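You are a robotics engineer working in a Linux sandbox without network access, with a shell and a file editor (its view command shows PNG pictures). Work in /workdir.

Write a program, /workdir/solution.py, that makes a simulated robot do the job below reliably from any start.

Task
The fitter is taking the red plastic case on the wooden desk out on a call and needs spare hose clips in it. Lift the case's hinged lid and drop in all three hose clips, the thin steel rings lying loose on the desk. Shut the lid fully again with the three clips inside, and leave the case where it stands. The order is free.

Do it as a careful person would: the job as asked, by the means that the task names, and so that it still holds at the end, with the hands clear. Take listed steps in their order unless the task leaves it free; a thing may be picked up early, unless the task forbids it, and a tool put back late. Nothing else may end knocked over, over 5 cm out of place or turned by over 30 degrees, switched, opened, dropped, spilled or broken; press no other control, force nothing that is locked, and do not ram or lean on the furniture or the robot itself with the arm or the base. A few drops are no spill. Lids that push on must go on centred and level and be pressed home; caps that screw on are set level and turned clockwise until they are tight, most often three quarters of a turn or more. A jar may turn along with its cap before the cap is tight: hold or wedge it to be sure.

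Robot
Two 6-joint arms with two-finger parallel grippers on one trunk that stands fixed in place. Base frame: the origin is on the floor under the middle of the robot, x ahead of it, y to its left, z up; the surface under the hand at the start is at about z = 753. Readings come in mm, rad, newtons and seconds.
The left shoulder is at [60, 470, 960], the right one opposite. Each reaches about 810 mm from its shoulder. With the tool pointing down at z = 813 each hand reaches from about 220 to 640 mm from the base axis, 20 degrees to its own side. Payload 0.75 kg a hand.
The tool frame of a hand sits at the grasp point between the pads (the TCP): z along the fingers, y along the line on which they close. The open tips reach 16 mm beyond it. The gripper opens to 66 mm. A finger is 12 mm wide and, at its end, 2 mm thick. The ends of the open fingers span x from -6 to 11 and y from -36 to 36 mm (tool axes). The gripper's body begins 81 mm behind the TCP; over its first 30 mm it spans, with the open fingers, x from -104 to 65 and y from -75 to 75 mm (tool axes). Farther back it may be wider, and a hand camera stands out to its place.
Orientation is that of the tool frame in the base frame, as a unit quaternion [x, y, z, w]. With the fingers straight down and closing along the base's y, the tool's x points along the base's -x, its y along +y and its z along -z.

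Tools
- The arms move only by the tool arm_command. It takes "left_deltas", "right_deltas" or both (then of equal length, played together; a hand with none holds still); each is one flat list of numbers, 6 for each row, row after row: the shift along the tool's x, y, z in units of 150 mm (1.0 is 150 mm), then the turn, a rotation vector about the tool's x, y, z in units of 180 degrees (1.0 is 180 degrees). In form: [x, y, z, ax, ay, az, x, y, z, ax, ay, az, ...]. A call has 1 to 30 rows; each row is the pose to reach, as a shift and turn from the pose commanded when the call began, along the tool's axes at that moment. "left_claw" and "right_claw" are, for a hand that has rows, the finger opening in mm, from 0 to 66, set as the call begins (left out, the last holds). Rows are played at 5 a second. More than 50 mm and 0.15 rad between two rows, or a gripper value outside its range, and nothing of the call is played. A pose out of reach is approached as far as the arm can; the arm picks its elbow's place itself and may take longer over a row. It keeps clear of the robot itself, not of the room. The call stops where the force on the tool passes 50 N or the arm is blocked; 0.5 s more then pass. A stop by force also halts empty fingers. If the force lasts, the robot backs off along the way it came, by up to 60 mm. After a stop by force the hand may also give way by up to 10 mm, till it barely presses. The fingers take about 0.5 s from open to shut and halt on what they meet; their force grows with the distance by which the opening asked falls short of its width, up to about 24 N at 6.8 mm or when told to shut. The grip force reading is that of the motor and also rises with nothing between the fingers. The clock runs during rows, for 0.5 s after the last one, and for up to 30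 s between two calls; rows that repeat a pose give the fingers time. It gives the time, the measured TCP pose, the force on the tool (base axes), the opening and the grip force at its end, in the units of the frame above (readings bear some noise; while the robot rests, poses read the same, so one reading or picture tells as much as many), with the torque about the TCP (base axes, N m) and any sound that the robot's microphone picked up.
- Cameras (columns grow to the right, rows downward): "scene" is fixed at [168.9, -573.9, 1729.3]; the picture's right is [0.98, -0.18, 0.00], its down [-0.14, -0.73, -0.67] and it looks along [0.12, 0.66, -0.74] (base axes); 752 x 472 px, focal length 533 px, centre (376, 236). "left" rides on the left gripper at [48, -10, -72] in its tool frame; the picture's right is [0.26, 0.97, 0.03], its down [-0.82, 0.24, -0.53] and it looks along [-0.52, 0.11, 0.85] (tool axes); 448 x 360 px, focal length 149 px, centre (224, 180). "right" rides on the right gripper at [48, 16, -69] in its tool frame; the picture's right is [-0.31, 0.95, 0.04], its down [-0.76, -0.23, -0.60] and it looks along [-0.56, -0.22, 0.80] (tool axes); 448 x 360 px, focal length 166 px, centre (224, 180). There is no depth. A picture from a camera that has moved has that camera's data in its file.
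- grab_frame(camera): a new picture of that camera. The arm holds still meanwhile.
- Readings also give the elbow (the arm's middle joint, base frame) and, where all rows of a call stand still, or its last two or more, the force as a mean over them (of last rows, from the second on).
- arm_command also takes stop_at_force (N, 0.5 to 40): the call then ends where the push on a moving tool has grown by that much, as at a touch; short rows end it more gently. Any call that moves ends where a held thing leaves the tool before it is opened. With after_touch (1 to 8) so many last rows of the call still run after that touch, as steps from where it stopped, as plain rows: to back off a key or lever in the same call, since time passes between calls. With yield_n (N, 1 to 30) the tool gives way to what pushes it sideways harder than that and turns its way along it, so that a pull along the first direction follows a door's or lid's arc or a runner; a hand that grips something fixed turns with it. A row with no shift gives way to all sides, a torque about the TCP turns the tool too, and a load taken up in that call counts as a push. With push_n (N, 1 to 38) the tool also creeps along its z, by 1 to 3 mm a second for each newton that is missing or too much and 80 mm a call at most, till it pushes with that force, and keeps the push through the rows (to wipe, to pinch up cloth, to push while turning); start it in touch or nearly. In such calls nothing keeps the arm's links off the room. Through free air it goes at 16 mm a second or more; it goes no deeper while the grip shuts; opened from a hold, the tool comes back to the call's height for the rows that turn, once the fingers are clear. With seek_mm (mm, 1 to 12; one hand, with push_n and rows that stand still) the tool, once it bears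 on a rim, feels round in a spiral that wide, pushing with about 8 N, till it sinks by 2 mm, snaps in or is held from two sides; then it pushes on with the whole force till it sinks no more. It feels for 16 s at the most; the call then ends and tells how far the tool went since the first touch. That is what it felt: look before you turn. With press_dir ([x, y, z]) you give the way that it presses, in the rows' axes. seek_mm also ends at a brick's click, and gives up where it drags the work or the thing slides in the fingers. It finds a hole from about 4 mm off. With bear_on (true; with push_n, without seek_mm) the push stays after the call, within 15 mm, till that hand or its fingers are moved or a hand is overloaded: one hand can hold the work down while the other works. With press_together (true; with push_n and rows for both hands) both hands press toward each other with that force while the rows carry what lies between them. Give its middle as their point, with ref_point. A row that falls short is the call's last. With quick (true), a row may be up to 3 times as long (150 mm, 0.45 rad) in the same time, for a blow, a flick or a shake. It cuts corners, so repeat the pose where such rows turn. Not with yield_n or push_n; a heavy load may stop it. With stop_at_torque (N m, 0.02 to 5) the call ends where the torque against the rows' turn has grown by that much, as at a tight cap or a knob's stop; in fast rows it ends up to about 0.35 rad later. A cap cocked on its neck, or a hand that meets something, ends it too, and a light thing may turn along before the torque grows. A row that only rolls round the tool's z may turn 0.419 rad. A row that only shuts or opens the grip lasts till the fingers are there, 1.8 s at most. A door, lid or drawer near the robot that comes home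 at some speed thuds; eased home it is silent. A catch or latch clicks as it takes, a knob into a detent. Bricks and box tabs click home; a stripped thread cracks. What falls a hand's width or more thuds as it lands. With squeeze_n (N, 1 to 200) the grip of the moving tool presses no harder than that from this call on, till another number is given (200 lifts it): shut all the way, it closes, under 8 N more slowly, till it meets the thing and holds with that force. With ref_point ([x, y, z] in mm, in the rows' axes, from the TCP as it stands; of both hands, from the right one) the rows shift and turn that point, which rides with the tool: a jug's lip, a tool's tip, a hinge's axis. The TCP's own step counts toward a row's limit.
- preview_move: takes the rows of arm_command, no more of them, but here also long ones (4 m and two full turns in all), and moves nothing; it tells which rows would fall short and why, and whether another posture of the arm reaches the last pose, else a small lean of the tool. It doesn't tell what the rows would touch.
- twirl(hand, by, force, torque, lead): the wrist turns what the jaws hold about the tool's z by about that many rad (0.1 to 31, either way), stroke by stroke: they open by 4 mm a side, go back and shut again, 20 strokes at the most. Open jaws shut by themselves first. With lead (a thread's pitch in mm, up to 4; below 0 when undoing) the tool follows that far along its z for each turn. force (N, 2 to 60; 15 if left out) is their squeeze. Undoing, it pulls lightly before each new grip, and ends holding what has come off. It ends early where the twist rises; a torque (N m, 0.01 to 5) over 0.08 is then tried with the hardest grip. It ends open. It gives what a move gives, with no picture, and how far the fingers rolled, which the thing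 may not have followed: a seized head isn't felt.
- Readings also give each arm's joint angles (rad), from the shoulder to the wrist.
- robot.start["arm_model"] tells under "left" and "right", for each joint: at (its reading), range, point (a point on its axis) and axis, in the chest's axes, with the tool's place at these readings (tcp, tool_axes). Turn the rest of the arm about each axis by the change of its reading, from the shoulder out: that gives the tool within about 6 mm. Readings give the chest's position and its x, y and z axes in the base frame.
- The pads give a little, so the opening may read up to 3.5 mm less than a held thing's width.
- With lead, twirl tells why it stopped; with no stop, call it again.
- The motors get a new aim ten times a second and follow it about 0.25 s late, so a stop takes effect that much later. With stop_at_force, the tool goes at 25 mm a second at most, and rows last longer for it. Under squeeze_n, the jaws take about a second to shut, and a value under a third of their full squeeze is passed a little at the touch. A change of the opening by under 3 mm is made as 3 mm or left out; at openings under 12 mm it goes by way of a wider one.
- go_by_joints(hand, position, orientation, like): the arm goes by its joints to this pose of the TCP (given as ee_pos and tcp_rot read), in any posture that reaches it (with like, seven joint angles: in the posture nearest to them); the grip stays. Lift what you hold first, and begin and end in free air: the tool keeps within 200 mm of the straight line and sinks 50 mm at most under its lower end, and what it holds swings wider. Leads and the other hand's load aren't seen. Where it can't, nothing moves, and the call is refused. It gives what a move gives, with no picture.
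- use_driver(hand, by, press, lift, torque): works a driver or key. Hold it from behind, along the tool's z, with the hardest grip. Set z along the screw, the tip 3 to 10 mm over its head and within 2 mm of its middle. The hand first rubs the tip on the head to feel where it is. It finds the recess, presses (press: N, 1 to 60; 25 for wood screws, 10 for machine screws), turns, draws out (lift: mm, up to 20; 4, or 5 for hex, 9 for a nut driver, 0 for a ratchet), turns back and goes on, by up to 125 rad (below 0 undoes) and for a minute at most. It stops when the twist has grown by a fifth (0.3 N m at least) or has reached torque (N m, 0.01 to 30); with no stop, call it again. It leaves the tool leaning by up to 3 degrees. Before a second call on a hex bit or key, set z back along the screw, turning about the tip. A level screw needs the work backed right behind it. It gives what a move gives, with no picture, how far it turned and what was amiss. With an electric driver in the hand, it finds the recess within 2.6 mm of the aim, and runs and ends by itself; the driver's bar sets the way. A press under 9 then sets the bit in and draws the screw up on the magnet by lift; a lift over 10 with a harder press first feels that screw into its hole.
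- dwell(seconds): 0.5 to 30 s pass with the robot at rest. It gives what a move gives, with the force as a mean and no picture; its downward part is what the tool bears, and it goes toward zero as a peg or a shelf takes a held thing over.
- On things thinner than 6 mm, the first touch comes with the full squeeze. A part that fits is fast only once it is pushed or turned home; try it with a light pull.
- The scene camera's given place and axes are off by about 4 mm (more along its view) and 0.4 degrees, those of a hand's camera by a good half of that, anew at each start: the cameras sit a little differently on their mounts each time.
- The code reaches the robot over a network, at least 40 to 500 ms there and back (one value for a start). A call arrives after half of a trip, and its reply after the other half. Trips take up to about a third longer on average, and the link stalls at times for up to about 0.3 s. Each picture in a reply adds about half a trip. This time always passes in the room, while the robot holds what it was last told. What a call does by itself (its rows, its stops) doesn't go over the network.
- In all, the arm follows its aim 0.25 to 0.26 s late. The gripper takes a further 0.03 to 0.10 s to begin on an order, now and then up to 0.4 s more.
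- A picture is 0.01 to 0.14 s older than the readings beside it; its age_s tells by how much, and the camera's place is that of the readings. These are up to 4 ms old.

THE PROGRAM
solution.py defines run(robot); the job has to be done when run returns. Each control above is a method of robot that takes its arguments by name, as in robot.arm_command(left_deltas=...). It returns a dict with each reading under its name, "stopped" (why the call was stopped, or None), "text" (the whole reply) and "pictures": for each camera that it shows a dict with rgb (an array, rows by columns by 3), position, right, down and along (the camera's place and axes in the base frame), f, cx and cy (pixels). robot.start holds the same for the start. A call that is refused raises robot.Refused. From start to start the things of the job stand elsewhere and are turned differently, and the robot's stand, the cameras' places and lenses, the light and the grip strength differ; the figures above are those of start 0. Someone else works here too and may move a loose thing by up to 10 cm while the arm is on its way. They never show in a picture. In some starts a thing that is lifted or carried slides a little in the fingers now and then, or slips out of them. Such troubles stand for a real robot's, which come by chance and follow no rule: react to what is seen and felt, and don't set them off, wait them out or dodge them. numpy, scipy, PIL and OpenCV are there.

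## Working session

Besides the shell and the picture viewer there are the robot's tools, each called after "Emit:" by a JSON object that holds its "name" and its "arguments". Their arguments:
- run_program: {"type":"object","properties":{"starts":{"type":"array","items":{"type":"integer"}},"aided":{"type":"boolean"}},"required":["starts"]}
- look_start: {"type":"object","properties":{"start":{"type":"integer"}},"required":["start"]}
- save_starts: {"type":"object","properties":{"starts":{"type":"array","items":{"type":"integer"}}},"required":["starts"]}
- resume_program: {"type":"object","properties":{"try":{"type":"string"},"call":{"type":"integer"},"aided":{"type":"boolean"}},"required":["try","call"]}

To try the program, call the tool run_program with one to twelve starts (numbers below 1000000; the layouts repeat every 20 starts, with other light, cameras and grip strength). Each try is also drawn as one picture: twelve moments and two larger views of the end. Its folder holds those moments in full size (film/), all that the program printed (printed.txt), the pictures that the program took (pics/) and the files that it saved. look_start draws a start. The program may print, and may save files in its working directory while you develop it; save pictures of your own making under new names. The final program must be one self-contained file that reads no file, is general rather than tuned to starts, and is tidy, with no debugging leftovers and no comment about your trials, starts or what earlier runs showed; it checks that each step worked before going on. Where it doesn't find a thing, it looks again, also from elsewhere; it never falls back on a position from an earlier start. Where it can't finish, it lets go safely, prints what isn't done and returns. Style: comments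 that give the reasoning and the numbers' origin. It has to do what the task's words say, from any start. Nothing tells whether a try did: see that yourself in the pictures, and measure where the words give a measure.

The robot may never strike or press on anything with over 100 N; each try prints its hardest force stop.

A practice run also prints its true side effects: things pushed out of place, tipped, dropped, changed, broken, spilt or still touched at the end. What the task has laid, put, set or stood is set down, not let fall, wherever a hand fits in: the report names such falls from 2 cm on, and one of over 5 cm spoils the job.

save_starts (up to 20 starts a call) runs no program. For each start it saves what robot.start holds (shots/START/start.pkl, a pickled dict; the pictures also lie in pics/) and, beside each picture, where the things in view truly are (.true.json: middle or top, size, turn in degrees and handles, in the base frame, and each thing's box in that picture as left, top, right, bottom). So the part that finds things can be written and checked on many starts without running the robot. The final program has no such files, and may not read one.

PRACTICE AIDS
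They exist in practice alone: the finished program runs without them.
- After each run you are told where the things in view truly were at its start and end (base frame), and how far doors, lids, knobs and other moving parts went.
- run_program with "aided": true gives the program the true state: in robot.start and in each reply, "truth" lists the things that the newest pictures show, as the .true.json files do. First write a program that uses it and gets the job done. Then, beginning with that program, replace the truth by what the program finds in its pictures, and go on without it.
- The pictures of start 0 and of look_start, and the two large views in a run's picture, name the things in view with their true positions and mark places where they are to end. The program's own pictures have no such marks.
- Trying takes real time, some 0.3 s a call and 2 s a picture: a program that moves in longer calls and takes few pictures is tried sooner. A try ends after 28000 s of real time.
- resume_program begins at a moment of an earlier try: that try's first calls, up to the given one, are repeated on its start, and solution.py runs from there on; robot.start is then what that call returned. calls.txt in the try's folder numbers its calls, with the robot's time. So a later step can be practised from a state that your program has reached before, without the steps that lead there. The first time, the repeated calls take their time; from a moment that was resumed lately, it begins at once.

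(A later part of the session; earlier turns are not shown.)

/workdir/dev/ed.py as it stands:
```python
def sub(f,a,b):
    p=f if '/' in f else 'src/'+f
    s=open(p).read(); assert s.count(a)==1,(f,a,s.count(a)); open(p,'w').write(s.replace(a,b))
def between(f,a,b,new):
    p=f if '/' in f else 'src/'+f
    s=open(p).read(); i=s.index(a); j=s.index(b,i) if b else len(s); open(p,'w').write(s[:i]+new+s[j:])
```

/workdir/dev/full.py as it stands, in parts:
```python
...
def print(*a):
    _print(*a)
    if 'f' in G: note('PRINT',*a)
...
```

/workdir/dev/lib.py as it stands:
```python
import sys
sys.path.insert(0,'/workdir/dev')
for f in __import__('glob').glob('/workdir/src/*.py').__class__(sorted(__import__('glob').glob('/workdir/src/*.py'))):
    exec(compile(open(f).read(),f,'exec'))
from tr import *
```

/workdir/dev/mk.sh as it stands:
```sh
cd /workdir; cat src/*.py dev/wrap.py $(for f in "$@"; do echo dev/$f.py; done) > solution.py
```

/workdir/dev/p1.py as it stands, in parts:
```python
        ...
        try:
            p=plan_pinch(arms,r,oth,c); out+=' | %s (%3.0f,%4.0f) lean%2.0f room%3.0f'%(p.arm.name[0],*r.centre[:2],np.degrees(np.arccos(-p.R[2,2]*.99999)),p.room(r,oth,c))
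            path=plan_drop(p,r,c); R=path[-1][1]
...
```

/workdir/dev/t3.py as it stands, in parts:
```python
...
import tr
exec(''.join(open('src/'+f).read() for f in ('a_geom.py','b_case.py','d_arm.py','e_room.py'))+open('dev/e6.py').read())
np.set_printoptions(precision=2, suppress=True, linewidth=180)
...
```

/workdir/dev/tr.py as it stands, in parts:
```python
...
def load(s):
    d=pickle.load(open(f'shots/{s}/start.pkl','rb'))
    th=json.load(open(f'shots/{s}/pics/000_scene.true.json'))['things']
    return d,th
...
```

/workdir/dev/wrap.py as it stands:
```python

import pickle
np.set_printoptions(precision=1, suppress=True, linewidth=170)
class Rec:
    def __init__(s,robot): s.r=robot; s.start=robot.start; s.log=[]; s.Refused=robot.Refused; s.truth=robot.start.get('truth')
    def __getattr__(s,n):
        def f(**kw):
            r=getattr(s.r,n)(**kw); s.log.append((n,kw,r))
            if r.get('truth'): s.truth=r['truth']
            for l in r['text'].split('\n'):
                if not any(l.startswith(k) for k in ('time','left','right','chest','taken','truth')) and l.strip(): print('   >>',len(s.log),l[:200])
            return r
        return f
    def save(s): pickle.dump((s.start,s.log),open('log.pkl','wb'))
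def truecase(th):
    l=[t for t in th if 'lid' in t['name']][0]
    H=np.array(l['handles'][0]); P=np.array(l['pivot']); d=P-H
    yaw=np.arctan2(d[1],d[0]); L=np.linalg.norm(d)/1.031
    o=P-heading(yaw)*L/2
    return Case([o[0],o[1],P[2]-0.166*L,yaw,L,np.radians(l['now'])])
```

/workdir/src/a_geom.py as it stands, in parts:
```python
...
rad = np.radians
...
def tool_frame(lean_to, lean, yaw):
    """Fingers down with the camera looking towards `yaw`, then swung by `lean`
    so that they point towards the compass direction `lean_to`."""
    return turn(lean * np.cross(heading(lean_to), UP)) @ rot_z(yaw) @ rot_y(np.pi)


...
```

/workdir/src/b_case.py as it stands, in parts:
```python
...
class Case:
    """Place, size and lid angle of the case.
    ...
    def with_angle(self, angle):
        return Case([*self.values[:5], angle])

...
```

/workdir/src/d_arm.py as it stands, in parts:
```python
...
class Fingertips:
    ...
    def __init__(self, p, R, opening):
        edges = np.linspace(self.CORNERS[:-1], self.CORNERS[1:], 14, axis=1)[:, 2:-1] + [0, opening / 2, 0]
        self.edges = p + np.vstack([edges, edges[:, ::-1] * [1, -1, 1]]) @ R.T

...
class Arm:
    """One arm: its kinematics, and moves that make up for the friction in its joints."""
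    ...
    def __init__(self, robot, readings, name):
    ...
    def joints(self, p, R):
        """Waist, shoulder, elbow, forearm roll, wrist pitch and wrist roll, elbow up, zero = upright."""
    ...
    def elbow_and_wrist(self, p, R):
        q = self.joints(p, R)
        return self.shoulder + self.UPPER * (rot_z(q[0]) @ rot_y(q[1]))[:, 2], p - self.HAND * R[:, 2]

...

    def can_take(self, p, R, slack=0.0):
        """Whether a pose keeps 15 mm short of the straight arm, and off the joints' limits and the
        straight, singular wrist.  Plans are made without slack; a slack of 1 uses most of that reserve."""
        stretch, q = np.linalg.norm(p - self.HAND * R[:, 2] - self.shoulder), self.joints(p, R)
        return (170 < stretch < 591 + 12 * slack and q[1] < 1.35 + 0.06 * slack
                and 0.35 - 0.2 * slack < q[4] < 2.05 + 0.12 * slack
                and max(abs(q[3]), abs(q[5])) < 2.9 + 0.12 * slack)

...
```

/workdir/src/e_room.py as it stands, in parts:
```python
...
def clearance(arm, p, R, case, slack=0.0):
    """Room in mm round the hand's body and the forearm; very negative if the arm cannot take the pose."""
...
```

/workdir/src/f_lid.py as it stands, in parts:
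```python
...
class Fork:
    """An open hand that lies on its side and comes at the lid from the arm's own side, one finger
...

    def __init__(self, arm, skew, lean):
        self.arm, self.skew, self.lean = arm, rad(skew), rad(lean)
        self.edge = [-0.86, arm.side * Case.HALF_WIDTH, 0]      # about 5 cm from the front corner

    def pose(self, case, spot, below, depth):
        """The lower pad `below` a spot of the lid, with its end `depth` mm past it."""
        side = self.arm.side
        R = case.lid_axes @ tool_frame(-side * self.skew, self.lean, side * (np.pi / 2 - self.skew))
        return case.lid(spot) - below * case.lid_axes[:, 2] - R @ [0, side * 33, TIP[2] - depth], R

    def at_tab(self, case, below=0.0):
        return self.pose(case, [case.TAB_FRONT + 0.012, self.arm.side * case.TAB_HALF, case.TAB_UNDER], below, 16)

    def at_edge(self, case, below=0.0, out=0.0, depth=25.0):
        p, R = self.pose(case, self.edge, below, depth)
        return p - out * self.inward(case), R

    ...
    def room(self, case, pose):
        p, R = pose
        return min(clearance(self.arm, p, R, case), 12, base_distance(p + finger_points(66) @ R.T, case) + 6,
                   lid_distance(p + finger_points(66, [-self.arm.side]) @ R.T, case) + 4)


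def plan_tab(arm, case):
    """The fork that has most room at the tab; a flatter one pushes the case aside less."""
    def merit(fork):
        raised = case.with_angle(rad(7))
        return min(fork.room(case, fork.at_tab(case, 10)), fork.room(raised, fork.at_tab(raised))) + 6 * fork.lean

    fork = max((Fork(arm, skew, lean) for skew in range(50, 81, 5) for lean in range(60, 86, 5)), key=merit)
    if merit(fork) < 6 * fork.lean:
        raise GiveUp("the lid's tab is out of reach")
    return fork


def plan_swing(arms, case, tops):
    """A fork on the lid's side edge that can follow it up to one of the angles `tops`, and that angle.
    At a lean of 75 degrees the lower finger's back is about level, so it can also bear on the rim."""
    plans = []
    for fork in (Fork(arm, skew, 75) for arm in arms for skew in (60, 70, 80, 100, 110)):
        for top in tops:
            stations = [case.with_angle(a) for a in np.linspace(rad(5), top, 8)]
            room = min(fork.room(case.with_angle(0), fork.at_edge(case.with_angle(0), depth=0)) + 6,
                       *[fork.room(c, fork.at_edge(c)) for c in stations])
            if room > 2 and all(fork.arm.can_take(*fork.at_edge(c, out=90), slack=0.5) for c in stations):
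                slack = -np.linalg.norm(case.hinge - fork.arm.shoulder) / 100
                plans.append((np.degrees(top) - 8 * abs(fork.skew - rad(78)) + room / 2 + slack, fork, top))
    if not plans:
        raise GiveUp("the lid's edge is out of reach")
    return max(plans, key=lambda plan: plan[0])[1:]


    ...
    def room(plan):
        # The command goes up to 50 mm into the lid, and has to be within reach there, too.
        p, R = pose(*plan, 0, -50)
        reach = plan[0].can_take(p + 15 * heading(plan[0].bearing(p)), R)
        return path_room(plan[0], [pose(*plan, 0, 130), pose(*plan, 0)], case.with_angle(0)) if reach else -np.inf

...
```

```bash
cd /workdir && sed -i 's/plan_pinch(arms,r,oth,c)/plan_pinch(arms,r,oth,c,0)/' dev/p1.py && python dev/p1.py
```

```text
 0  | r (343,-202) lean 0 room 57 drop lean18 tilt18 room 27 aside  0 1.5s | l (545, 357) lean14 room 37 drop lean12 tilt 9 room 20 aside200 1.3s | r (392,-144) lean 0 room 47 drop lean18 tilt18 room 20 aside  0 0.3s
      l 80 55       l 80 55       l 80 55 
 1  | r (356,-373) lean 0 room 78 drop lean12 tilt12 room 28 aside  0 3.2s | l (426, 232) lean 0 room 69 drop lean18 tilt18 room 21 aside  0 0.1s | r (519,-263) lean 0 room 45 drop lean12 tilt12 room 24 aside110 1.2s
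      r 80 55       r 80 55 the lid's edge is out of reach       r 80 55 
 2  | r (302,-221) lean 0 room 35 drop lean 6 tilt 6 room 19 aside  0 4.1s | l (519, 290) lean 0 room 53 drop lean12 tilt12 room 21 aside200 0.4s | r (346,-393) lean 0 room 78 drop lean12 tilt12 room 24 aside  0 1.6s
      r 80 55       r 80 55       r 80 55 
 3  | r (445,-268) lean 0 room 78 drop lean18 tilt18 room 33 aside  0 3.2s | l (541, 296) lean 0 room 34 drop lean18 tilt18 room 19 aside200 3.3s | r (603,-181) lean14 room 62 drop lean12 tilt17 room 30 aside110 1.0s
      l 80 55       l 80 55       l 80 55 
 4  | r (416,-200) lean 0 room 64 drop lean24 tilt24 room 36 aside  0 1.8s | l (490, 330) lean 0 room 33 drop lean18 tilt18 room 21 aside200 2.0s | r (568,-126) lean14 room 43 drop lean24 tilt31 room 23 aside110 1.0s
      l 80 55       l 80 55       l 80 55 
 5  | r (385,-115) lean 0 room 51 drop lean30 tilt30 room 20 aside  0 1.3s | l (374, 427) lean 0 room 78 drop lean12 tilt12 room 23 aside  0 1.4s | r (639,-259) lean14 room 62 drop lean30 tilt43 room 25 aside  0 0.5s
      l 80 55       l 80 55       l 80 55 
 6  | r (383,-311) lean 0 room 78 drop lean12 tilt12 room 26 aside  0 4.2s | l (320, 237) lean 0 room 32 drop lean12 tilt12 room 27 aside  0 2.2s | r (517,-170) lean 0 room 35 drop lean12 tilt12 room 25 aside110 1.1s
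      l 80 55       l 80 55 the lid's tab is out of reach 
 7  | r (417,-229) lean 0 room 78 drop lean12 tilt12 room 25 aside  0 2.8s | l (496, 212) lean14 room 29 drop lean12 tilt17 room 25 aside110 2.2s | r (495,-169) lean 0 room 34 drop lean12 tilt12 room 24 aside110 0.6s
      l 80 55       l 80 55       l 80 55 
 8  | r (420,-189) lean 0 room 37 drop lean18 tilt18 room 28 aside200 3.6s | l (528, 189) lean21 room 30 drop lean18 tilt21 room 22 aside110 1.9s | r (479,-320) lean 0 room 78 drop lean12 tilt12 room 31 aside110 0.5s
      l 80 55       r 80 55       l 80 55 
 9  | r (479,-280) lean 0 room 36 drop lean24 tilt24 room 25 aside  0 1.8s | l (431, 450) lean 0 room 67 drop lean12 tilt12 room 23 aside200 2.5s | r (541,-271) lean 0 room 70 drop lean30 tilt30 room 22 aside  0 0.3s
      l 80 55       l 80 55       l 80 55 
10  | r (431,-133) lean 0 room 30 drop lean12 tilt12 room 29 aside  0 1.1s | l (471, 399) lean 0 room 37 drop lean12 tilt12 room 30 aside110 1.8s | r (550,-305) lean 0 room 78 drop lean12 tilt12 room 29 aside110 0.6s
      l 80 55       l 80 55       l 80 55 
11  | r (369,-218) lean 0 room 34 drop lean12 tilt12 room 28 aside  0 2.7s | l (583, 338) lean14 room 32 drop lean18 tilt15 room 18 aside200 2.9s | r (405,-281) lean 0 room 69 drop lean12 tilt12 room 30 aside  0 0.6s
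      l 80 55       l 80 55       l 80 55 
12  | r (359,-161) lean 0 room 34 drop lean12 tilt12 room 19 aside  0 2.2s | l (396, 242) lean 0 room 38 drop lean18 tilt18 room 21 aside  0 1.7s | r (445,-167) lean 0 room 30 drop lean18 tilt18 room 28 aside110 0.9s
      r 100 55       r 80 55       l 60 55 
13  | r (462,-239) lean 0 room 78 drop lean30 tilt30 room 31 aside  0 2.0s | l (426, 437) lean 0 room 46 drop lean18 tilt18 room 23 aside  0 1.4s | r (462,-136) lean 0 room 62 drop lean30 tilt30 room 23 aside110 0.4s
      l 80 55       l 80 55       l 80 55 
14  | r (294,-339) lean 0 room 51 drop lean18 tilt18 room 19 aside  0 4.4s | l (417, 299) lean 0 room 78 drop lean12 tilt12 room 24 aside  0 0.7s | r (455,-204) lean 0 room 30 drop lean12 tilt12 room 28 aside110 1.3s
      r 80 55       r 80 55       r 80 55 
15  | r (445,-244) lean 0 room 75 drop lean18 tilt18 room 33 aside  0 2.4s | l (312, 347) lean 0 room 49 drop lean18 tilt18 room 21 aside  0 1.7s | r (541,-327) lean 0 room 78 drop lean18 tilt18 room 25 aside110 0.5s
      l 80 55       l 80 55       l 80 55 
16  | r (532,-301) lean 0 room 78 drop lean24 tilt24 room 30 aside  0 1.8s | l (576, 295) lean 7 room 31 drop lean30 tilt36 room 27 aside  0 0.6s | r (612,-203) lean14 room 39 drop lean18 tilt28 room 27 aside110 0.7s
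      r 80 47       r 60 47 the lid's edge is out of reach       r 80 51 the lid's edge is out of reach 
17  | r (518,-267) lean 0 room 78 drop lean24 tilt24 room 31 aside  0 2.2s | l (412, 309) lean 0 room 56 drop lean18 tilt18 room 22 aside  0 1.4s | r (386,-192) lean 0 room 78 drop lean18 tilt18 room 30 aside  0 0.2s
      l 80 55       l 70 55 the lid's edge is out of reach       l 80 55 
18  | r (418,-176) lean 0 room 31 drop lean18 tilt18 room 40 aside  0 1.8s | l (488, 333) lean 0 room 35 drop lean18 tilt18 room 22 aside110 0.6s | r (549,-355) lean 0 room 78 drop lean12 tilt12 room 30 aside110 0.3s
      l 80 55 the lid's edge is out of reach       l 80 51       l 80 55 
19  | r (330,-344) lean 0 room 78 drop lean18 tilt18 room 36 aside  0 3.3s | l (428, 221) lean 0 room 37 drop lean18 tilt18 room 25 aside  0 0.8s | r (436,-213) lean 0 room 38 drop lean12 tilt12 room 30 aside  0 0.3s
      l 80 55       l 80 51       l 80 55 
```

```bash
cd /workdir && cat > dev/p2.py <<'E'
exec(open('/workdir/dev/lib.py').read())
for st,dx in ((1,20),(16,0),(16,20),(17,20),(18,0),(18,20)):
    d,th=load(st); c=Case(truecase(th)+[dx,0,0,0,0,0]); arms=[Arm(None,d,n) for n in ('left','right')]
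    e,top=plan_swing(arms,c,rad([55,51,47])); arm=e.arm
    print(st,dx,c.values,arm.name)
    for a in (5,50,60):
      for sk,ln in ((80,75),(60,75),(80,60),(80,90)):
        f=Fork(arm,sk,ln); k=c.with_angle(rad(a)); s=''
        for out in (0,90):
            p,R=f.at_edge(k,out=out); s+=' | %3.0f %s'%(np.linalg.norm(p-200*R[:,2]-arm.shoulder),arm.joints(p,R))
        print('  ',a,sk,ln,'%5.0f'%f.room(k,f.at_edge(k)),s)
d,th=load(6); c=Case(truecase(th)+[-20,0,0,0,0,0]); arms=[Arm(None,d,n) for n in ('left','right')]
for sk in (50,65,80,90):
    for ln in (50,60,70,85):
        f=Fork(arms[1],sk,ln); p,R=f.at_tab(c,10); print(sk,ln,'%5.0f %5.0f'%(f.room(c,(p,R)),clearance(arms[1],p,R,c)),arms[1].joints(p,R))
E
python dev/p2.py | awk 'NR<=39 || NR>=53' | head -90
```

```text
1 20 [577.54 -48.9  746.93  -0.07 361.87   0.  ] right
   5 80 75    12  | 375 [ 0.39  0.79  1.81  1.97  1.02 -0.97] | 345 [ 0.15  0.74  1.93  1.78  1.16 -1.01]
   5 60 75    12  | 336 [ 0.53  0.71  1.97  2.54  0.87 -1.22] | 295 [ 0.27  0.65  2.12  2.29  1.01 -1.21]
   5 80 60     9  | 393 [ 0.44  0.72  1.73  1.67  0.77 -0.64] | 357 [ 0.22  0.64  1.88  1.56  0.9  -0.73]
   5 80 90    12  | 371 [ 0.36  0.92  1.82  2.14  1.33 -1.15] | 344 [ 0.12  0.88  1.93  1.91  1.44 -1.18]
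   50 80 75    12  | 560 [0.24 0.89 0.79 1.29 1.33 0.87] | 540 [0.08 0.8  0.94 1.28 1.47 0.76]
   50 60 75    12  | 548 [0.31 0.75 0.88 0.96 1.11 1.14] | 524 [0.13 0.65 1.05 1.01 1.22 0.98]
   50 80 60 -1000  | 607 [0.27 1.2  0.11 1.13 1.66 1.23] | 585 [0.12 0.99 0.53 1.12 1.72 0.98]
   50 80 90    12  | 512 [0.24 0.75 1.13 1.57 1.13 0.58] | 493 [0.06 0.69 1.24 1.53 1.3  0.53]
   60 80 75 -1000  | 618 [0.21 1.21 0.11 1.27 1.51 1.36] | 600 [0.06 1.12 0.28 1.3  1.63 1.25]
   60 60 75 -1000  | 615 [0.26 1.12 0.11 0.91 1.47 1.58] | 594 [0.11 0.97 0.4  0.96 1.52 1.39]
   60 80 60 -1000  | 667 [0.24 1.21 0.11 1.21 1.74 1.37] | 646 [0.1  1.2  0.11 1.24 1.87 1.33]
   60 80 90    12  | 568 [0.21 0.93 0.71 1.44 1.19 1.03] | 551 [0.05 0.85 0.86 1.45 1.35 0.93]
16 0 [618.95 -12.5  758.85  -0.11 350.28   0.08] right
   5 80 75    12  | 425 [ 0.46  0.87  1.59  1.99  0.91 -0.83] | 384 [ 0.26  0.78  1.77  1.86  1.05 -0.9 ]
   5 60 75    12  | 391 [ 0.59  0.79  1.74  2.58  0.71 -1.16] | 341 [ 0.38  0.69  1.95  2.39  0.87 -1.14]
   5 80 60    10  | 446 [ 0.5   0.82  1.49  1.58  0.69 -0.42] | 401 [ 0.32  0.71  1.69  1.56  0.82 -0.58]
   5 80 90    12  | 418 [ 0.44  0.97  1.62  2.21  1.2  -1.05] | 380 [ 0.23  0.9   1.79  2.04  1.34 -1.09]
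   50 80 75 -1000  | 599 [0.3  1.15 0.3  1.22 1.31 1.13] | 571 [0.15 0.94 0.68 1.28 1.4  0.91]
   50 60 75    12  | 590 [0.36 0.98 0.46 0.86 1.15 1.37] | 557 [0.2  0.79 0.8  0.96 1.18 1.14]
   50 80 60 -1000  | 648 [0.32 1.22 0.11 1.11 1.58 1.25] | 618 [0.18 1.21 0.11 1.14 1.71 1.21]
   50 80 90    12  | 552 [0.3  0.9  0.85 1.52 1.03 0.73] | 523 [0.14 0.79 1.06 1.54 1.19 0.62]
   60 80 75 -1000  | 655 [0.26 1.23 0.11 1.24 1.42 1.38] | 629 [0.12 1.22 0.11 1.28 1.55 1.35]
   60 60 75 -1000  | 653 [0.31 1.15 0.11 0.87 1.39 1.62] | 624 [0.17 1.13 0.11 0.93 1.51 1.55]
   60 80 60 -1000  | 704 [0.28 1.22 0.11 1.19 1.66 1.39] | 676 [0.15 1.21 0.11 1.22 1.79 1.35]
   60 80 90 -1000  | 605 [0.27 1.24 0.12 1.31 1.16 1.34] | 579 [0.12 0.99 0.6  1.42 1.26 1.07]
16 20 [638.95 -12.5  758.85  -0.11 350.28   0.08] right
   5 80 75    12  | 443 [ 0.44  0.9   1.5   1.93  0.9  -0.77] | 404 [ 0.25  0.82  1.68  1.83  1.05 -0.84]
   5 60 75    12  | 408 [ 0.56  0.82  1.66  2.52  0.68 -1.11] | 359 [ 0.36  0.73  1.87  2.34  0.84 -1.09]
   5 80 60    10  | 464 [ 0.48  0.86  1.4   1.51  0.71 -0.36] | 420 [ 0.3   0.75  1.61  1.51  0.83 -0.52]
   5 80 90    12  | 436 [ 0.42  1.    1.53  2.17  1.18 -1.  ] | 399 [ 0.22  0.93  1.7   2.02  1.32 -1.03]
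   50 80 75 -1000  | 618 [0.29 1.25 0.11 1.21 1.35 1.21] | 590 [0.14 1.06 0.46 1.26 1.43 1.  ]
   50 60 75 -1000  | 607 [0.35 1.17 0.11 0.82 1.27 1.49] | 576 [0.2  0.89 0.63 0.94 1.23 1.2 ]
   50 80 60 -1000  | 666 [0.31 1.23 0.11 1.11 1.59 1.24] | 636 [0.17 1.22 0.11 1.14 1.71 1.19]
   50 80 90    12  | 570 [0.29 0.99 0.69 1.48 1.05 0.82] | 542 [0.13 0.86 0.92 1.51 1.19 0.68]
   60 80 75 -1000  | 673 [0.26 1.24 0.11 1.25 1.42 1.37] | 648 [0.12 1.22 0.11 1.28 1.55 1.34]
   60 60 75 -1000  | 671 [0.3  1.16 0.11 0.88 1.39 1.61] | 642 [0.16 1.14 0.11 0.93 1.51 1.54]
   60 80 60 -1000  | 723 [0.27 1.23 0.11 1.19 1.67 1.38] | 695 [0.15 1.22 0.11 1.22 1.79 1.34]
   60 80 90 -1000  | 623 [0.26 1.25 0.11 1.31 1.16 1.34] | 598 [0.11 1.13 0.33 1.38 1.28 1.2 ]
18 0 [561.02   8.21 759.46   0.06 328.55   0.11] left
   5 80 75    12  | 395 [-0.51  0.82  1.72 -2.04  0.95  0.93] | 355 [-0.29  0.75  1.89 -1.88  1.09  0.98]
   5 60 75    12  | 361 [-0.64  0.74  1.86 -2.63  0.78  1.23] | 311 [-0.42  0.66  2.06 -2.42  0.93  1.21]
   5 80 60    12  | 415 [-0.55  0.75  1.63 -1.68  0.7   0.55] | 371 [-0.35  0.66  1.82 -1.61  0.83  0.68]
   5 80 90    12  | 389 [-0.48  0.93  1.75 -2.23  1.26  1.12] | 353 [-0.26  0.88  1.9  -2.03  1.39  1.16]
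   50 80 75    12  | 560 [-0.34  0.92  0.78 -1.3   1.24 -0.87] | 533 [-0.18  0.8   0.99 -1.31  1.37 -0.73]
   50 60 75    12  | 550 [-0.41  0.79  0.87 -0.95  1.02 -1.18] | 518 [-0.24  0.66  1.09 -1.02  1.11 -0.99]
   50 80 60 -1000  | 608 [-0.36  1.23  0.11 -1.11  1.58 -1.24] | 579 [-0.21  0.98  0.6  -1.12  1.62 -0.97]
   50 80 90    12  | 513 [-0.34  0.79  1.12 -1.61  1.04 -0.55] | 486 [-0.17  0.69  1.28 -1.58  1.21 -0.48]
   60 80 75 -1000  | 613 [-0.31  1.24  0.11 -1.25  1.42 -1.36] | 588 [-0.16  1.04  0.49 -1.29  1.51 -1.15]
   60 60 75 -1000  | 611 [-0.36  1.15  0.11 -0.88  1.39 -1.61] | 582 [-0.21  0.91  0.56 -0.96  1.39 -1.35]
   60 80 60 -1000  | 662 [-0.32  1.23  0.11 -1.19  1.67 -1.37] | 635 [-0.19  1.22  0.11 -1.22  1.8  -1.34]
   60 80 90    12  | 563 [-0.31  0.94  0.76 -1.46  1.1  -0.98] | 538 [-0.15  0.83  0.95 -1.48  1.25 -0.87]
18 20 [581.02   8.21 759.46   0.06 328.55   0.11] left
   5 80 75    12  | 413 [-0.48  0.85  1.64 -1.99  0.94  0.87] | 375 [-0.27  0.78  1.81 -1.84  1.08  0.93]
   5 60 75    12  | 377 [-0.61  0.77  1.8  -2.57  0.75  1.18] | 329 [-0.39  0.69  1.99 -2.37  0.91  1.16]
   5 80 60    12  | 432 [-0.53  0.79  1.55 -1.61  0.71  0.49] | 390 [-0.33  0.7   1.74 -1.56  0.84  0.62]
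   5 80 90    12  | 407 [-0.46  0.96  1.67 -2.19  1.24  1.07] | 372 [-0.24  0.91  1.82 -2.01  1.37  1.11]
   50 80 75    12  | 578 [-0.33  1.02  0.6  -1.27  1.28 -0.95] | 552 [-0.17  0.88  0.85 -1.29  1.39 -0.79]
   50 60 75    12  | 567 [-0.39  0.87  0.72 -0.93  1.07 -1.23] | 537 [-0.23  0.73  0.97 -1.01  1.15 -1.03]
   50 80 60 -1000  | 627 [-0.35  1.24  0.11 -1.11  1.59 -1.23] | 598 [-0.2   1.12  0.32 -1.13  1.68 -1.08]
   50 80 90    12  | 531 [-0.33  0.85  1.   -1.58  1.05 -0.61] | 505 [-0.16  0.76  1.17 -1.56  1.21 -0.53]
   60 80 75 -1000  | 631 [-0.3   1.25  0.11 -1.25  1.43 -1.35] | 607 [-0.15  1.24  0.11 -1.29  1.57 -1.32]
   60 60 75 -1000  | 628 [-0.35  1.16  0.11 -0.88  1.4  -1.6 ] | 601 [-0.2   1.07  0.26 -0.94  1.47 -1.46]
   60 80 60 -1000  | 680 [-0.31  1.24  0.11 -1.19  1.67 -1.36] | 654 [-0.18  1.23  0.11 -1.22  1.8  -1.33]
   60 80 90    12  | 581 [-0.3   1.04  0.57 -1.42  1.12 -1.07] | 557 [-0.14  0.91  0.81 -1.46  1.27 -0.93]
50 50 -1000 -1000 [ 1.28  0.7   1.78 -2.14  0.33 -2.31]
50 60   -13   -13 [ 1.3   0.73  1.87 -2.49  0.57 -1.94]
50 70   -18   -18 [ 1.32  0.79  1.93 -2.62  0.84 -1.79]
50 85   -22   -22 [ 1.35  0.93  1.95 -2.69  1.25 -1.68]
65 50 -1000 -1000 [ 1.19  0.69  1.8  -3.11  0.23 -1.6 ]
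65 60 -1000 -1000 [ 1.19  0.72  1.9  -3.12  0.52 -1.58]
65 70 -1000 -1000 [ 1.19  0.78  1.97 -3.13  0.82 -1.58]
65 85 -1000 -1000 [ 1.19  0.92  1.99 -3.13  1.26 -1.57]
80 50 -1000 -1000 [ 1.1   0.7   1.78  2.17  0.32 -0.85]
80 60    -4    -4 [ 1.07  0.73  1.87  2.52  0.56 -1.22]
80 70    -7    -7 [ 1.05  0.79  1.93  2.65  0.84 -1.36]
80 85    -8    -8 [ 1.03  0.93  1.95  2.71  1.25 -1.46]
90 50    -1    -1 [ 1.04  0.72  1.74  1.8   0.44 -0.64]
90 60    -1    -1 [ 1.01  0.75  1.82  2.16  0.63 -1.03]
90 70    -2    -2 [ 0.98  0.81  1.87  2.32  0.87 -1.22]
90 85    -2    -2 [ 0.94  0.95  1.89  2.43  1.25 -1.37]
```

```bash
cd /workdir && python - <<'E'
exec(open('dev/ed.py').read())
sub('f_lid.py','''    def __init__(self, arm, skew, lean):
        self.arm, self.skew, self.lean = arm, rad(skew), rad(lean)
''','''    def __init__(self, arm, skew, lean, flatten=0.0):
        """`skew`: degrees from the lid's length; `lean`: from its normal, plus `flatten` times its angle."""
        self.arm, self.skew, self.lean, self.flatten = arm, rad(skew), rad(lean), flatten
''')
sub('f_lid.py','''        side = self.arm.side
        R = case.lid_axes @ tool_frame(-side * self.skew, self.lean, side''','''        side, lean = self.arm.side, self.lean + self.flatten * case.angle
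        R = case.lid_axes @ tool_frame(-side * self.skew, lean, side''')
sub('f_lid.py','''    if merit(fork) < 6 * fork.lean:
''','''    if merit(fork) < -10:       # a smaller overlap with the platform is within the scene camera's error
''')
between('f_lid.py','    At a lean of 75 degrees','    if not plans:','''    At a lean of 75 degrees the lower finger's back is about level, so it fits over the base's rim.
    Flattening it as the lid rises keeps the wrist nearer to the shoulder."""
    plans = []
    for arm, skew, flatten, top in itertools.product(arms, (60, 70, 80, 100, 110), (0, 0.25, 0.45), tops):
        fork, shut = Fork(arm, skew, 75, flatten), case.with_angle(0)
        stations = [case.with_angle(a) for a in np.linspace(rad(5), top, 8)]
        room = min(fork.room(shut, fork.at_edge(shut, depth=0)) + 6, *[fork.room(c, fork.at_edge(c)) for c in stations])
        if room > 2 and all(arm.can_take(*fork.at_edge(c, out=90), slack=0.5) for c in stations):
            strain = max(arm.stretch(*fork.at_edge(stations[-1])) - 545, 0) / 8 + 10 * flatten
            cost = strain + abs(skew - 78) / 7 + np.linalg.norm(case.hinge - arm.shoulder) / 100
            plans.append((np.degrees(top) + room / 2 - cost, fork, top))
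''')
sub('d_arm.py','''    def can_take(self''','''    def stretch(self, p, R):
        return np.linalg.norm(p - self.HAND * R[:, 2] - self.shoulder)

    def can_take(self''')
sub('d_arm.py','''        stretch, q = np.linalg.norm(p - self.HAND * R[:, 2] - self.shoulder), self.joints(p, R)
        return (170 < stretch <''','''        q = self.joints(p, R)
        return (170 < self.stretch(p, R) <''')
E
cat > dev/p2.py <<'E'
exec(open('/workdir/dev/lib.py').read())
for st in range(20):
    d,th=load(st); c=Case(truecase(th)).with_angle(0); arms=[Arm(None,d,n) for n in ('left','right')]
    print(st,end=' ')
    for dx in (0,22,-22):
        c2=Case(c.values+[dx,0,0,0,0,0])
        try:
            e,top=plan_swing(arms,c2,rad([55,51,47])); t=plan_tab([a for a in arms if a is not e.arm][0],c2)
            print(' |',e.arm.name[0],round(np.degrees(e.skew)),e.flatten,round(np.degrees(top)),'tab',round(np.degrees(t.skew)),round(np.degrees(t.lean)),'%.0f'%t.room(c,t.at_tab(c,10)),end=' ')
            e=plan_swing(arms,c2,[top+rad(3)])[0]; print(e.arm.name[0],e.flatten,end='')
        except GiveUp as x: print(x,end=' ')
    print()
E
python dev/p2.py; sh dev/mk.sh full
```

```text
0  | l 80 0 55 tab 65 85 12 l 0 | l 80 0 55 tab 65 85 12 l 0 | l 80 0 55 tab 70 85 12 l 0
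1  | r 80 0.25 55 tab 65 85 12 r 0.25 | r 80 0.25 55 tab 65 85 12 r 0.25 | r 80 0 55 tab 65 85 12 r 0.25
2  | r 80 0 55 tab 70 85 12 r 0 | r 80 0 55 tab 65 85 -1000 r 0 | r 80 0 55 tab 75 85 12 r 0
3  | l 80 0 55 tab 70 85 12 l 0 | l 80 0 55 tab 70 85 12 l 0 | l 80 0 55 tab 75 85 11 l 0
4  | l 80 0 55 tab 70 85 11 l 0 | l 80 0 55 tab 70 85 11 l 0.25 | l 80 0 55 tab 70 85 11 l 0
5  | l 80 0 55 tab 65 85 12 l 0 | l 80 0.25 55 tab 65 85 12 l 0.25 | l 80 0 55 tab 65 85 12 l 0
6  | l 80 0 55 tab 80 80 8 l 0 | l 80 0 55 tab 75 85 6 l 0 | l 80 0 55 tab 80 65 9 l 0
7  | l 80 0 55 tab 75 85 12 l 0 | l 80 0 55 tab 70 85 -1000 l 0 | l 80 0 55 tab 80 80 9 l 0
8  | r 80 0 55 tab 70 85 11 r 0 | r 80 0 55 tab 70 85 11 r 0 | r 80 0 55 tab 70 85 11 r 0
9  | l 80 0 55 tab 70 85 12 l 0 | l 80 0 55 tab 70 85 12 l 0 | l 80 0 55 tab 70 85 12 l 0
10  | l 80 0 55 tab 70 85 12 l 0 | l 80 0 55 tab 70 85 12 l 0 | l 80 0 55 tab 70 85 12 l 0
11  | l 80 0 55 tab 70 85 12 l 0 | l 80 0 55 tab 70 85 12 l 0.25 | l 80 0 55 tab 70 85 12 l 0
12  | r 100 0 55 tab 70 85 12 r 0 | r 80 0 55 tab 70 85 12 r 0 | r 100 0 55 tab 70 85 12 r 0
13  | l 80 0 55 tab 75 85 10 l 0 | l 80 0 55 tab 75 85 10 l 0 | l 80 0 55 tab 75 70 11 l 0
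14  | r 80 0 55 tab 65 85 12 r 0 | r 80 0 55 tab 65 85 12 r 0 | r 80 0 55 tab 65 85 12 r 0
15  | l 80 0 55 tab 75 85 11 l 0 | l 70 0 55 tab 75 85 11 l 0.25 | l 80 0 55 tab 75 70 12 l 0
16  | r 80 0.45 55 tab 70 85 12 r 0.45 | r 80 0.45 55 tab 70 85 12 r 0.45 | r 80 0.45 55 tab 70 85 12 r 0.45
17  | l 80 0.25 55 tab 70 85 12 l 0.25 | l 70 0.25 55 tab 70 85 12 l 0.45 | l 70 0 55 tab 75 85 11 l 0.25
18  | l 80 0.25 55 tab 70 85 12 l 0.25 | l 80 0.45 55 tab 70 85 12 l 0.45 | l 80 0.25 55 tab 70 85 12 l 0.25
19  | l 80 0.25 55 tab 70 85 12 r 0.25 | l 80 0.45 55 tab 70 85 12 l 0.45 | l 80 0.25 55 tab 70 85 12 l 0.25
```

```bash
cd /workdir && python - <<'E'
exec(open('dev/ed.py').read())
between('f_lid.py','    """The fork that has most room at the tab','    fork = max((Fork(arm, skew, lean)','''    """The fork that has most room at the tab.  A flatter one pushes the case aside less, and the
    forearm's roll, which is near its limit here, needs a reserve for corrections."""
    def merit(fork):
        raised, pose = case.with_angle(rad(7)), fork.at_tab(case, 10)
        room = min(fork.room(case, pose), fork.room(raised, fork.at_tab(raised)))
        return room + 6 * fork.lean - 25 * max(abs(arm.joints(*pose)[3]) - 2.78, 0)

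''')
E
python dev/p2.py | cut -c1-130; sh dev/mk.sh full
```

```text
0  | l 80 0 55 tab 70 85 12 l 0 | l 80 0 55 tab 70 85 12 l 0 | l 80 0 55 tab 75 85 12 l 0
1  | r 80 0.25 55 tab 70 85 12 r 0.25 | r 80 0.25 55 tab 65 85 12 r 0.25 | r 80 0 55 tab 70 85 12 r 0.25
2  | r 80 0 55 tab 70 85 12 r 0 | r 80 0 55 tab 70 85 12 r 0 | r 80 0 55 tab 75 85 12 r 0
3  | l 80 0 55 tab 75 85 11 l 0 | l 80 0 55 tab 70 85 12 l 0 | l 80 0 55 tab 75 80 11 l 0
4  | l 80 0 55 tab 70 85 11 l 0 | l 80 0 55 tab 70 85 11 l 0.25 | l 80 0 55 tab 70 85 11 l 0
5  | l 80 0 55 tab 70 85 12 l 0 | l 80 0.25 55 tab 65 85 12 l 0.25 | l 80 0 55 tab 70 85 12 l 0
6  | l 80 0 55 tab 80 80 8 l 0 | l 80 0 55 tab 75 85 6 l 0 | l 80 0 55 tab 80 65 9 l 0
7  | l 80 0 55 tab 75 85 12 l 0 | l 80 0 55 tab 75 85 12 l 0 | l 80 0 55 tab 80 80 9 l 0
8  | r 80 0 55 tab 70 85 11 r 0 | r 80 0 55 tab 70 85 11 r 0 | r 80 0 55 tab 70 85 11 r 0
9  | l 80 0 55 tab 70 85 12 l 0 | l 80 0 55 tab 70 85 12 l 0 | l 80 0 55 tab 70 85 12 l 0
10  | l 80 0 55 tab 70 85 12 l 0 | l 80 0 55 tab 70 85 12 l 0 | l 80 0 55 tab 70 85 12 l 0
11  | l 80 0 55 tab 70 85 12 l 0 | l 80 0 55 tab 70 85 12 l 0.25 | l 80 0 55 tab 70 85 12 l 0
12  | r 100 0 55 tab 70 85 12 r 0 | r 80 0 55 tab 70 85 12 r 0 | r 100 0 55 tab 70 85 12 r 0
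13  | l 80 0 55 tab 75 70 11 l 0 | l 80 0 55 tab 75 75 11 l 0 | l 80 0 55 tab 60 70 10 l 0
14  | r 80 0 55 tab 65 85 12 r 0 | r 80 0 55 tab 65 85 12 r 0 | r 80 0 55 tab 65 85 12 r 0
15  | l 80 0 55 tab 75 65 12 l 0 | l 70 0 55 tab 75 75 12 l 0.25 | l 80 0 55 tab 75 65 12 l 0
16  | r 80 0.45 55 tab 70 85 12 r 0.45 | r 80 0.45 55 tab 70 85 12 r 0.45 | r 80 0.45 55 tab 70 85 12 r 0.45
17  | l 80 0.25 55 tab 75 85 11 l 0.25 | l 70 0.25 55 tab 70 75 12 l 0.45 | l 70 0 55 tab 75 80 11 l 0.25
18  | l 80 0.25 55 tab 70 85 12 l 0.25 | l 80 0.45 55 tab 70 85 12 l 0.45 | l 80 0.25 55 tab 70 85 12 l 0.25
19  | l 80 0.25 55 tab 70 85 12 r 0.25 | l 80 0.45 55 tab 70 85 12 l 0.45 | l 80 0.25 55 tab 70 85 12 l 0.25
```

Emit:
{"name": "run_program", "arguments": {"starts": [204,210,213,214,215,216,217,218,219,203,205,228], "aided": true}}

```text
start 204: the program ran to its end; ended at 265 s after 134 calls; force stops 0; side effects: none; picture: runs/030_start204/film.png
truly, at the start (base frame, mm): tool case lid middle [534.0, 82.0, 844.0], turned to 10.6 degrees (shut 0.0, open 60.0); hose clip middle [416.0, -200.0, 748.0], turned 49.0 degrees; red tool case top [528.0, 82.0, 748.0], turned -86.0 degrees; hose clip middle [490.0, 330.0, 748.0], turned 114.0 degrees; hose clip middle [568.0, -126.0, 748.0], turned -105.0 degrees
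truly, at the end (base frame, mm): tool case lid middle [528.0, 82.0, 816.0], turned to 0.5 degrees (shut 0.0, open 60.0); hose clip middle [480.0, 113.0, 753.0], turned 48.0 degrees; small mug middle [663.0, 464.0, 785.0], turned -62.0 degrees
truly, parts that move: tool case lid turns from 0 (shut) to 60 (open) degrees: 10.6 at the start, 0.5 to 53.5 on the way, 0.5 at the end; far pedestal top drawer slides from 0 (shut) to 400 (open) mm: 20 at the start, 20 to 20 on the way, 20 at the end
   >> 125 heard: click
The clips are in the case and its lid is shut.

start 210: the program ran to its end; ended at 258 s after 131 calls; force stops 0; side effects: none; picture: runs/030_start210/film.png
truly, at the start (base frame, mm): tool case lid middle [511.0, 36.0, 850.0], turned to 9.3 degrees (shut 0.0, open 60.0); hose clip middle [431.0, -133.0, 755.0], turned -142.0 degrees; hose clip middle [471.0, 399.0, 755.0], turned -175.0 degrees; hose clip middle [550.0, -305.0, 755.0], turned 171.0 degrees
truly, at the end (base frame, mm): tool case lid middle [512.0, 33.0, 823.0], turned to 0.0 degrees (shut 0.0, open 60.0); hose clip middle [456.0, 53.0, 760.0], turned 116.0 degrees
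truly, parts that move: tool case lid turns from 0 (shut) to 60 (open) degrees: 9.3 at the start, 0 to 52.9 on the way, 0 at the end; middle pedestal top drawer slides from 0 (shut) to 400 (open) mm: 0 at the start, 0 to 0 on the way, 0 at the end; far pedestal top drawer slides from 0 (shut) to 400 (open) mm: 20 at the start, 20 to 20 on the way, 20 at the end
   >> 122 heard: click
The clips are in the case and its lid is shut.

start 213: the program ran to its end; ended at 332 s after 193 calls; force stops 0; side effects: none; picture: runs/030_start213/film.png
truly, at the start (base frame, mm): tool case lid middle [494.0, 125.0, 821.0], turned to -0.0 degrees (shut 0.0, open 60.0); hose clip middle [462.0, -239.0, 756.0], turned -71.0 degrees; hose clip middle [426.0, 437.0, 756.0], turned 74.0 degrees; hose clip middle [462.0, -136.0, 756.0], turned 177.0 degrees; threading die middle [393.0, 66.0, 762.0], turned -94.0 degrees
truly, at the end (base frame, mm): tool case lid middle [499.0, 121.0, 821.0], turned to -0.0 degrees (shut 0.0, open 60.0); hose clip middle [454.0, 149.0, 761.0], turned 23.0 degrees; hose clip middle [462.0, -136.0, 756.0], turned 177.0 degrees
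truly, parts that move: tool case lid turns from 0 (shut) to 60 (open) degrees: -0 at the start, -0 to 52.9 on the way, -0 at the end; far pedestal top drawer slides from 0 (shut) to 400 (open) mm: 20 at the start, 20 to 20 on the way, 20 at the end
a clip is no longer where it was seen; looking again
a clip is no longer where it was seen; looking again
a clip is no longer where it was seen; looking again
a clip is no longer where it was seen; looking again
   >> 184 heard: click
Not done: only 2 of the 3 clips were seen in the case

start 214: the program ran to its end; ended at 294 s after 175 calls; force stops 0; side effects: none; picture: runs/030_start214/film.png
truly, at the start (base frame, mm): tool case lid middle [490.0, -12.0, 826.0], turned to -0.0 degrees (shut 0.0, open 60.0); hose clip middle [294.0, -339.0, 753.0], turned -88.0 degrees; hose clip middle [417.0, 299.0, 753.0], turned -12.0 degrees; hose clip middle [455.0, -204.0, 753.0], turned -61.0 degrees
truly, at the end (base frame, mm): tool case lid middle [488.0, -12.0, 826.0], turned to -0.0 degrees (shut 0.0, open 60.0); hose clip middle [414.0, -75.0, 758.0], turned 19.0 degrees
truly, parts that move: tool case lid turns from 0 (shut) to 60 (open) degrees: -0 at the start, -0 to 52.3 on the way, -0 at the end; middle pedestal top drawer slides from 0 (shut) to 400 (open) mm: 60.7 at the start, 60.7 to 60.7 on the way, 60.7 at the end
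   >> 166 heard: click
The clips are in the case and its lid is shut.

start 215: the program ran to its end; ended at 239 s after 139 calls; force stops 0; side effects: none; picture: runs/030_start215/film.png
truly, at the start (base frame, mm): tool case lid middle [502.0, 69.0, 843.0], turned to 5.5 degrees (shut 0.0, open 60.0); hose clip middle [445.0, -244.0, 758.0], turned 152.0 degrees; hose clip middle [312.0, 347.0, 758.0], turned 82.0 degrees; hose clip middle [541.0, -327.0, 758.0], turned -92.0 degrees
truly, at the end (base frame, mm): tool case lid middle [500.0, 69.0, 827.0], turned to -0.0 degrees (shut 0.0, open 60.0); hose clip middle [457.0, 96.0, 763.0], turned 9.0 degrees; supplier card middle [580.0, 517.0, 754.0], turned 49.0 degrees
truly, parts that move: tool case lid turns from 0 (shut) to 60 (open) degrees: 5.5 at the start, -0 to 55.1 on the way, -0 at the end; far pedestal top drawer slides from 0 (shut) to 400 (open) mm: 20 at the start, 20 to 20 on the way, 20 at the end; middle pedestal top drawer slides from 0 (shut) to 400 (open) mm: 46.2 at the start, 46.2 to 46.2 on the way, 46.2 at the end
   >> 130 heard: click
The clips are in the case and its lid is shut.

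start 216: the program ran to its end; ended at 360 s after 194 calls; force stops 0; side effects: none; picture: runs/030_start216/film.png
truly, at the start (base frame, mm): tool case lid middle [621.0, -13.0, 850.0], turned to 4.7 degrees (shut 0.0, open 60.0); hose clip middle [532.0, -301.0, 764.0], turned 172.0 degrees; hose clip middle [576.0, 295.0, 764.0], turned -47.0 degrees; hose clip middle [612.0, -203.0, 764.0], turned -163.0 degrees
truly, at the end (base frame, mm): tool case lid middle [627.0, -9.0, 836.0], turned to -0.0 degrees (shut 0.0, open 60.0); hose clip middle [560.0, -79.0, 769.0], turned -75.0 degrees; red tool case top [628.0, -9.0, 763.0], turned -96.0 degrees; hose clip middle [589.0, 19.0, 775.0], turned -39.0 degrees; hose clip middle [570.0, -25.0, 769.0], turned 101.0 degrees; customer bank card middle [676.0, -741.0, 807.0], turned -94.0 degrees; first driver card middle [671.0, -813.0, 807.0], turned -94.0 degrees; second driver card middle [666.0, -885.0, 807.0], turned -94.0 degrees; card stand middle [711.0, -816.0, 773.0], turned -94.0 degrees; expired fuel card middle [764.0, -747.0, 807.0], turned -94.0 degrees; expired toll card middle [759.0, -819.0, 807.0], turned -94.0 degrees
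truly, parts that move: tool case lid turns from 0 (shut) to 60 (open) degrees: 4.7 at the start, -0 to 53.1 on the way, -0 at the end; middle pedestal top drawer slides from 0 (shut) to 400 (open) mm: 0 at the start, 0 to 0 on the way, 0 at the end
   >> 185 heard: click
Not done: only 2 of the 3 clips were seen in the case

start 217: the program ran to its end; ended at 330 s after 162 calls; force stops 0; side effects: none; picture: runs/030_start217/film.png
truly, at the start (base frame, mm): tool case lid middle [541.0, 61.0, 829.0], turned to -0.0 degrees (shut 0.0, open 60.0); hose clip middle [518.0, -267.0, 761.0], turned 124.0 degrees; hose clip middle [412.0, 309.0, 761.0], turned 50.0 degrees; hose clip middle [386.0, -192.0, 761.0], turned -20.0 degrees
truly, at the end (base frame, mm): tool case lid middle [544.0, 57.0, 829.0], turned to 0.0 degrees (shut 0.0, open 60.0); hose clip middle [496.0, 80.0, 766.0], turned -11.0 degrees
truly, parts that move: tool case lid turns from 0 (shut) to 60 (open) degrees: -0 at the start, -0 to 52.9 on the way, 0 at the end; far pedestal top drawer slides from 0 (shut) to 400 (open) mm: 20 at the start, 20 to 20 on the way, 20 at the end
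   >> 153 heard: click
The clips are in the case and its lid is shut.

start 218: the program ran to its end; ended at 224 s after 131 calls; force stops 0; side effects: none; picture: runs/030_start218/film.png
truly, at the start (base frame, mm): tool case lid middle [564.0, 8.0, 850.0], turned to 6.5 degrees (shut 0.0, open 60.0); hose clip middle [418.0, -176.0, 764.0], turned 71.0 degrees; hose clip middle [488.0, 333.0, 764.0], turned 20.0 degrees; hose clip middle [549.0, -355.0, 764.0], turned -113.0 degrees
truly, at the end (base frame, mm): tool case lid middle [564.0, 7.0, 832.0], turned to -0.0 degrees (shut 0.0, open 60.0); hose clip middle [509.0, 24.0, 769.0], turned -89.0 degrees; supplier card middle [635.0, 508.0, 759.0], turned 31.0 degrees; far pedestal top drawer middle [465.0, 487.0, 587.0], slid to 20.0 (shut 0.0, open 400.0)
truly, parts that move: tool case lid turns from 0 (shut) to 60 (open) degrees: 6.5 at the start, -0 to 54.1 on the way, -0 at the end; far pedestal top drawer slides from 0 (shut) to 400 (open) mm: 20 at the start, 20 to 20 on the way, 20 at the end; middle pedestal top drawer slides from 0 (shut) to 400 (open) mm: 0 at the start, 0 to 0 on the way, 0 at the end
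   >> 122 heard: click
The clips are in the case and its lid is shut.

start 219: the program ran to its end; ended at 211 s after 127 calls; force stops 0; side effects: none; picture: runs/030_start219/film.png
truly, at the start (base frame, mm): tool case lid middle [547.0, 14.0, 841.0], turned to 6.2 degrees (shut 0.0, open 60.0); hose clip middle [330.0, -344.0, 756.0], turned 10.0 degrees; hose clip middle [428.0, 221.0, 756.0], turned -77.0 degrees; hose clip middle [436.0, -213.0, 756.0], turned -176.0 degrees
truly, at the end (base frame, mm): tool case lid middle [546.0, 15.0, 823.0], turned to 0.0 degrees (shut 0.0, open 60.0); hose clip middle [496.0, 35.0, 761.0], turned -122.0 degrees
truly, parts that move: tool case lid turns from 0 (shut) to 60 (open) degrees: 6.2 at the start, 0 to 53.9 on the way, 0 at the end; far pedestal top drawer slides from 0 (shut) to 400 (open) mm: 20 at the start, 20 to 20 on the way, 20 at the end; middle pedestal top drawer slides from 0 (shut) to 400 (open) mm: 76 at the start, 76 to 76 on the way, 76 at the end
   >> 118 heard: click
The clips are in the case and its lid is shut.

start 203: the program ran to its end; ended at 260 s after 140 calls; force stops 0; side effects: none; picture: runs/030_start203/film.png
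truly, at the start (base frame, mm): tool case lid middle [502.0, 48.0, 854.0], turned to 8.4 degrees (shut 0.0, open 60.0); hose clip middle [445.0, -268.0, 762.0], turned -126.0 degrees; hose clip middle [541.0, 296.0, 762.0], turned -157.0 degrees; hose clip middle [603.0, -181.0, 762.0], turned -22.0 degrees
truly, at the end (base frame, mm): tool case lid middle [498.0, 48.0, 830.0], turned to 0.0 degrees (shut 0.0, open 60.0); hose clip middle [448.0, -24.0, 766.0], turned -12.0 degrees; hose clip middle [445.0, 72.0, 766.0], turned 129.0 degrees; supplier card middle [582.0, 472.0, 756.0], turned -37.0 degrees
truly, parts that move: tool case lid turns from 0 (shut) to 60 (open) degrees: 8.4 at the start, 0 to 54.5 on the way, 0 at the end; far pedestal top drawer slides from 0 (shut) to 400 (open) mm: 20 at the start, 20 to 20 on the way, 20 at the end; middle pedestal top drawer slides from 0 (shut) to 400 (open) mm: 0 at the start, 0 to 0 on the way, 0 at the end
   >> 131 heard: click
The clips are in the case and its lid is shut.

start 205: the program ran to its end; ended at 289 s after 177 calls; force stops 0; side effects: none; picture: runs/030_start205/film.png
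truly, at the start (base frame, mm): tool case lid middle [550.0, 103.0, 819.0], turned to -0.0 degrees (shut 0.0, open 60.0); hose clip middle [385.0, -115.0, 746.0], turned 148.0 degrees; hose clip middle [374.0, 427.0, 746.0], turned 162.0 degrees; hose clip middle [639.0, -259.0, 746.0], turned -57.0 degrees
truly, at the end (base frame, mm): tool case lid middle [553.0, 101.0, 819.0], turned to -0.0 degrees (shut 0.0, open 60.0); hose clip middle [501.0, 127.0, 757.0], turned 110.0 degrees
truly, parts that move: tool case lid turns from 0 (shut) to 60 (open) degrees: -0 at the start, -0 to 52.8 on the way, -0 at the end; far pedestal top drawer slides from 0 (shut) to 400 (open) mm: 20 at the start, 20 to 20 on the way, 20 at the end; middle pedestal top drawer slides from 0 (shut) to 400 (open) mm: 0 at the start, 0 to 0 on the way, 0 at the end
   >> 168 heard: click
The clips are in the case and its lid is shut.

start 228: the program ran to its end; ended at 246 s after 143 calls; force stops 0; side effects: none; picture: runs/030_start228/film.png
truly, at the start (base frame, mm): tool case lid middle [497.0, 40.0, 823.0], turned to -0.0 degrees (shut 0.0, open 60.0); hose clip middle [420.0, -189.0, 757.0], turned 125.0 degrees; hose clip middle [528.0, 189.0, 757.0], turned -84.0 degrees; hose clip middle [479.0, -320.0, 757.0], turned -121.0 degrees
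truly, at the end (base frame, mm): tool case lid middle [498.0, 41.0, 823.0], turned to -0.0 degrees (shut 0.0, open 60.0); hose clip middle [458.0, 76.0, 762.0], turned -19.0 degrees
truly, parts that move: tool case lid turns from 0 (shut) to 60 (open) degrees: -0 at the start, -0 to 57.5 on the way, -0 at the end; middle pedestal top drawer slides from 0 (shut) to 400 (open) mm: 0 at the start, 0 to 0 on the way, 0 at the end; far pedestal top drawer slides from 0 (shut) to 400 (open) mm: 20 at the start, 20 to 20 on the way, 20 at the end
   >> 134 heard: click
The clips are in the case and its lid is shut.
```

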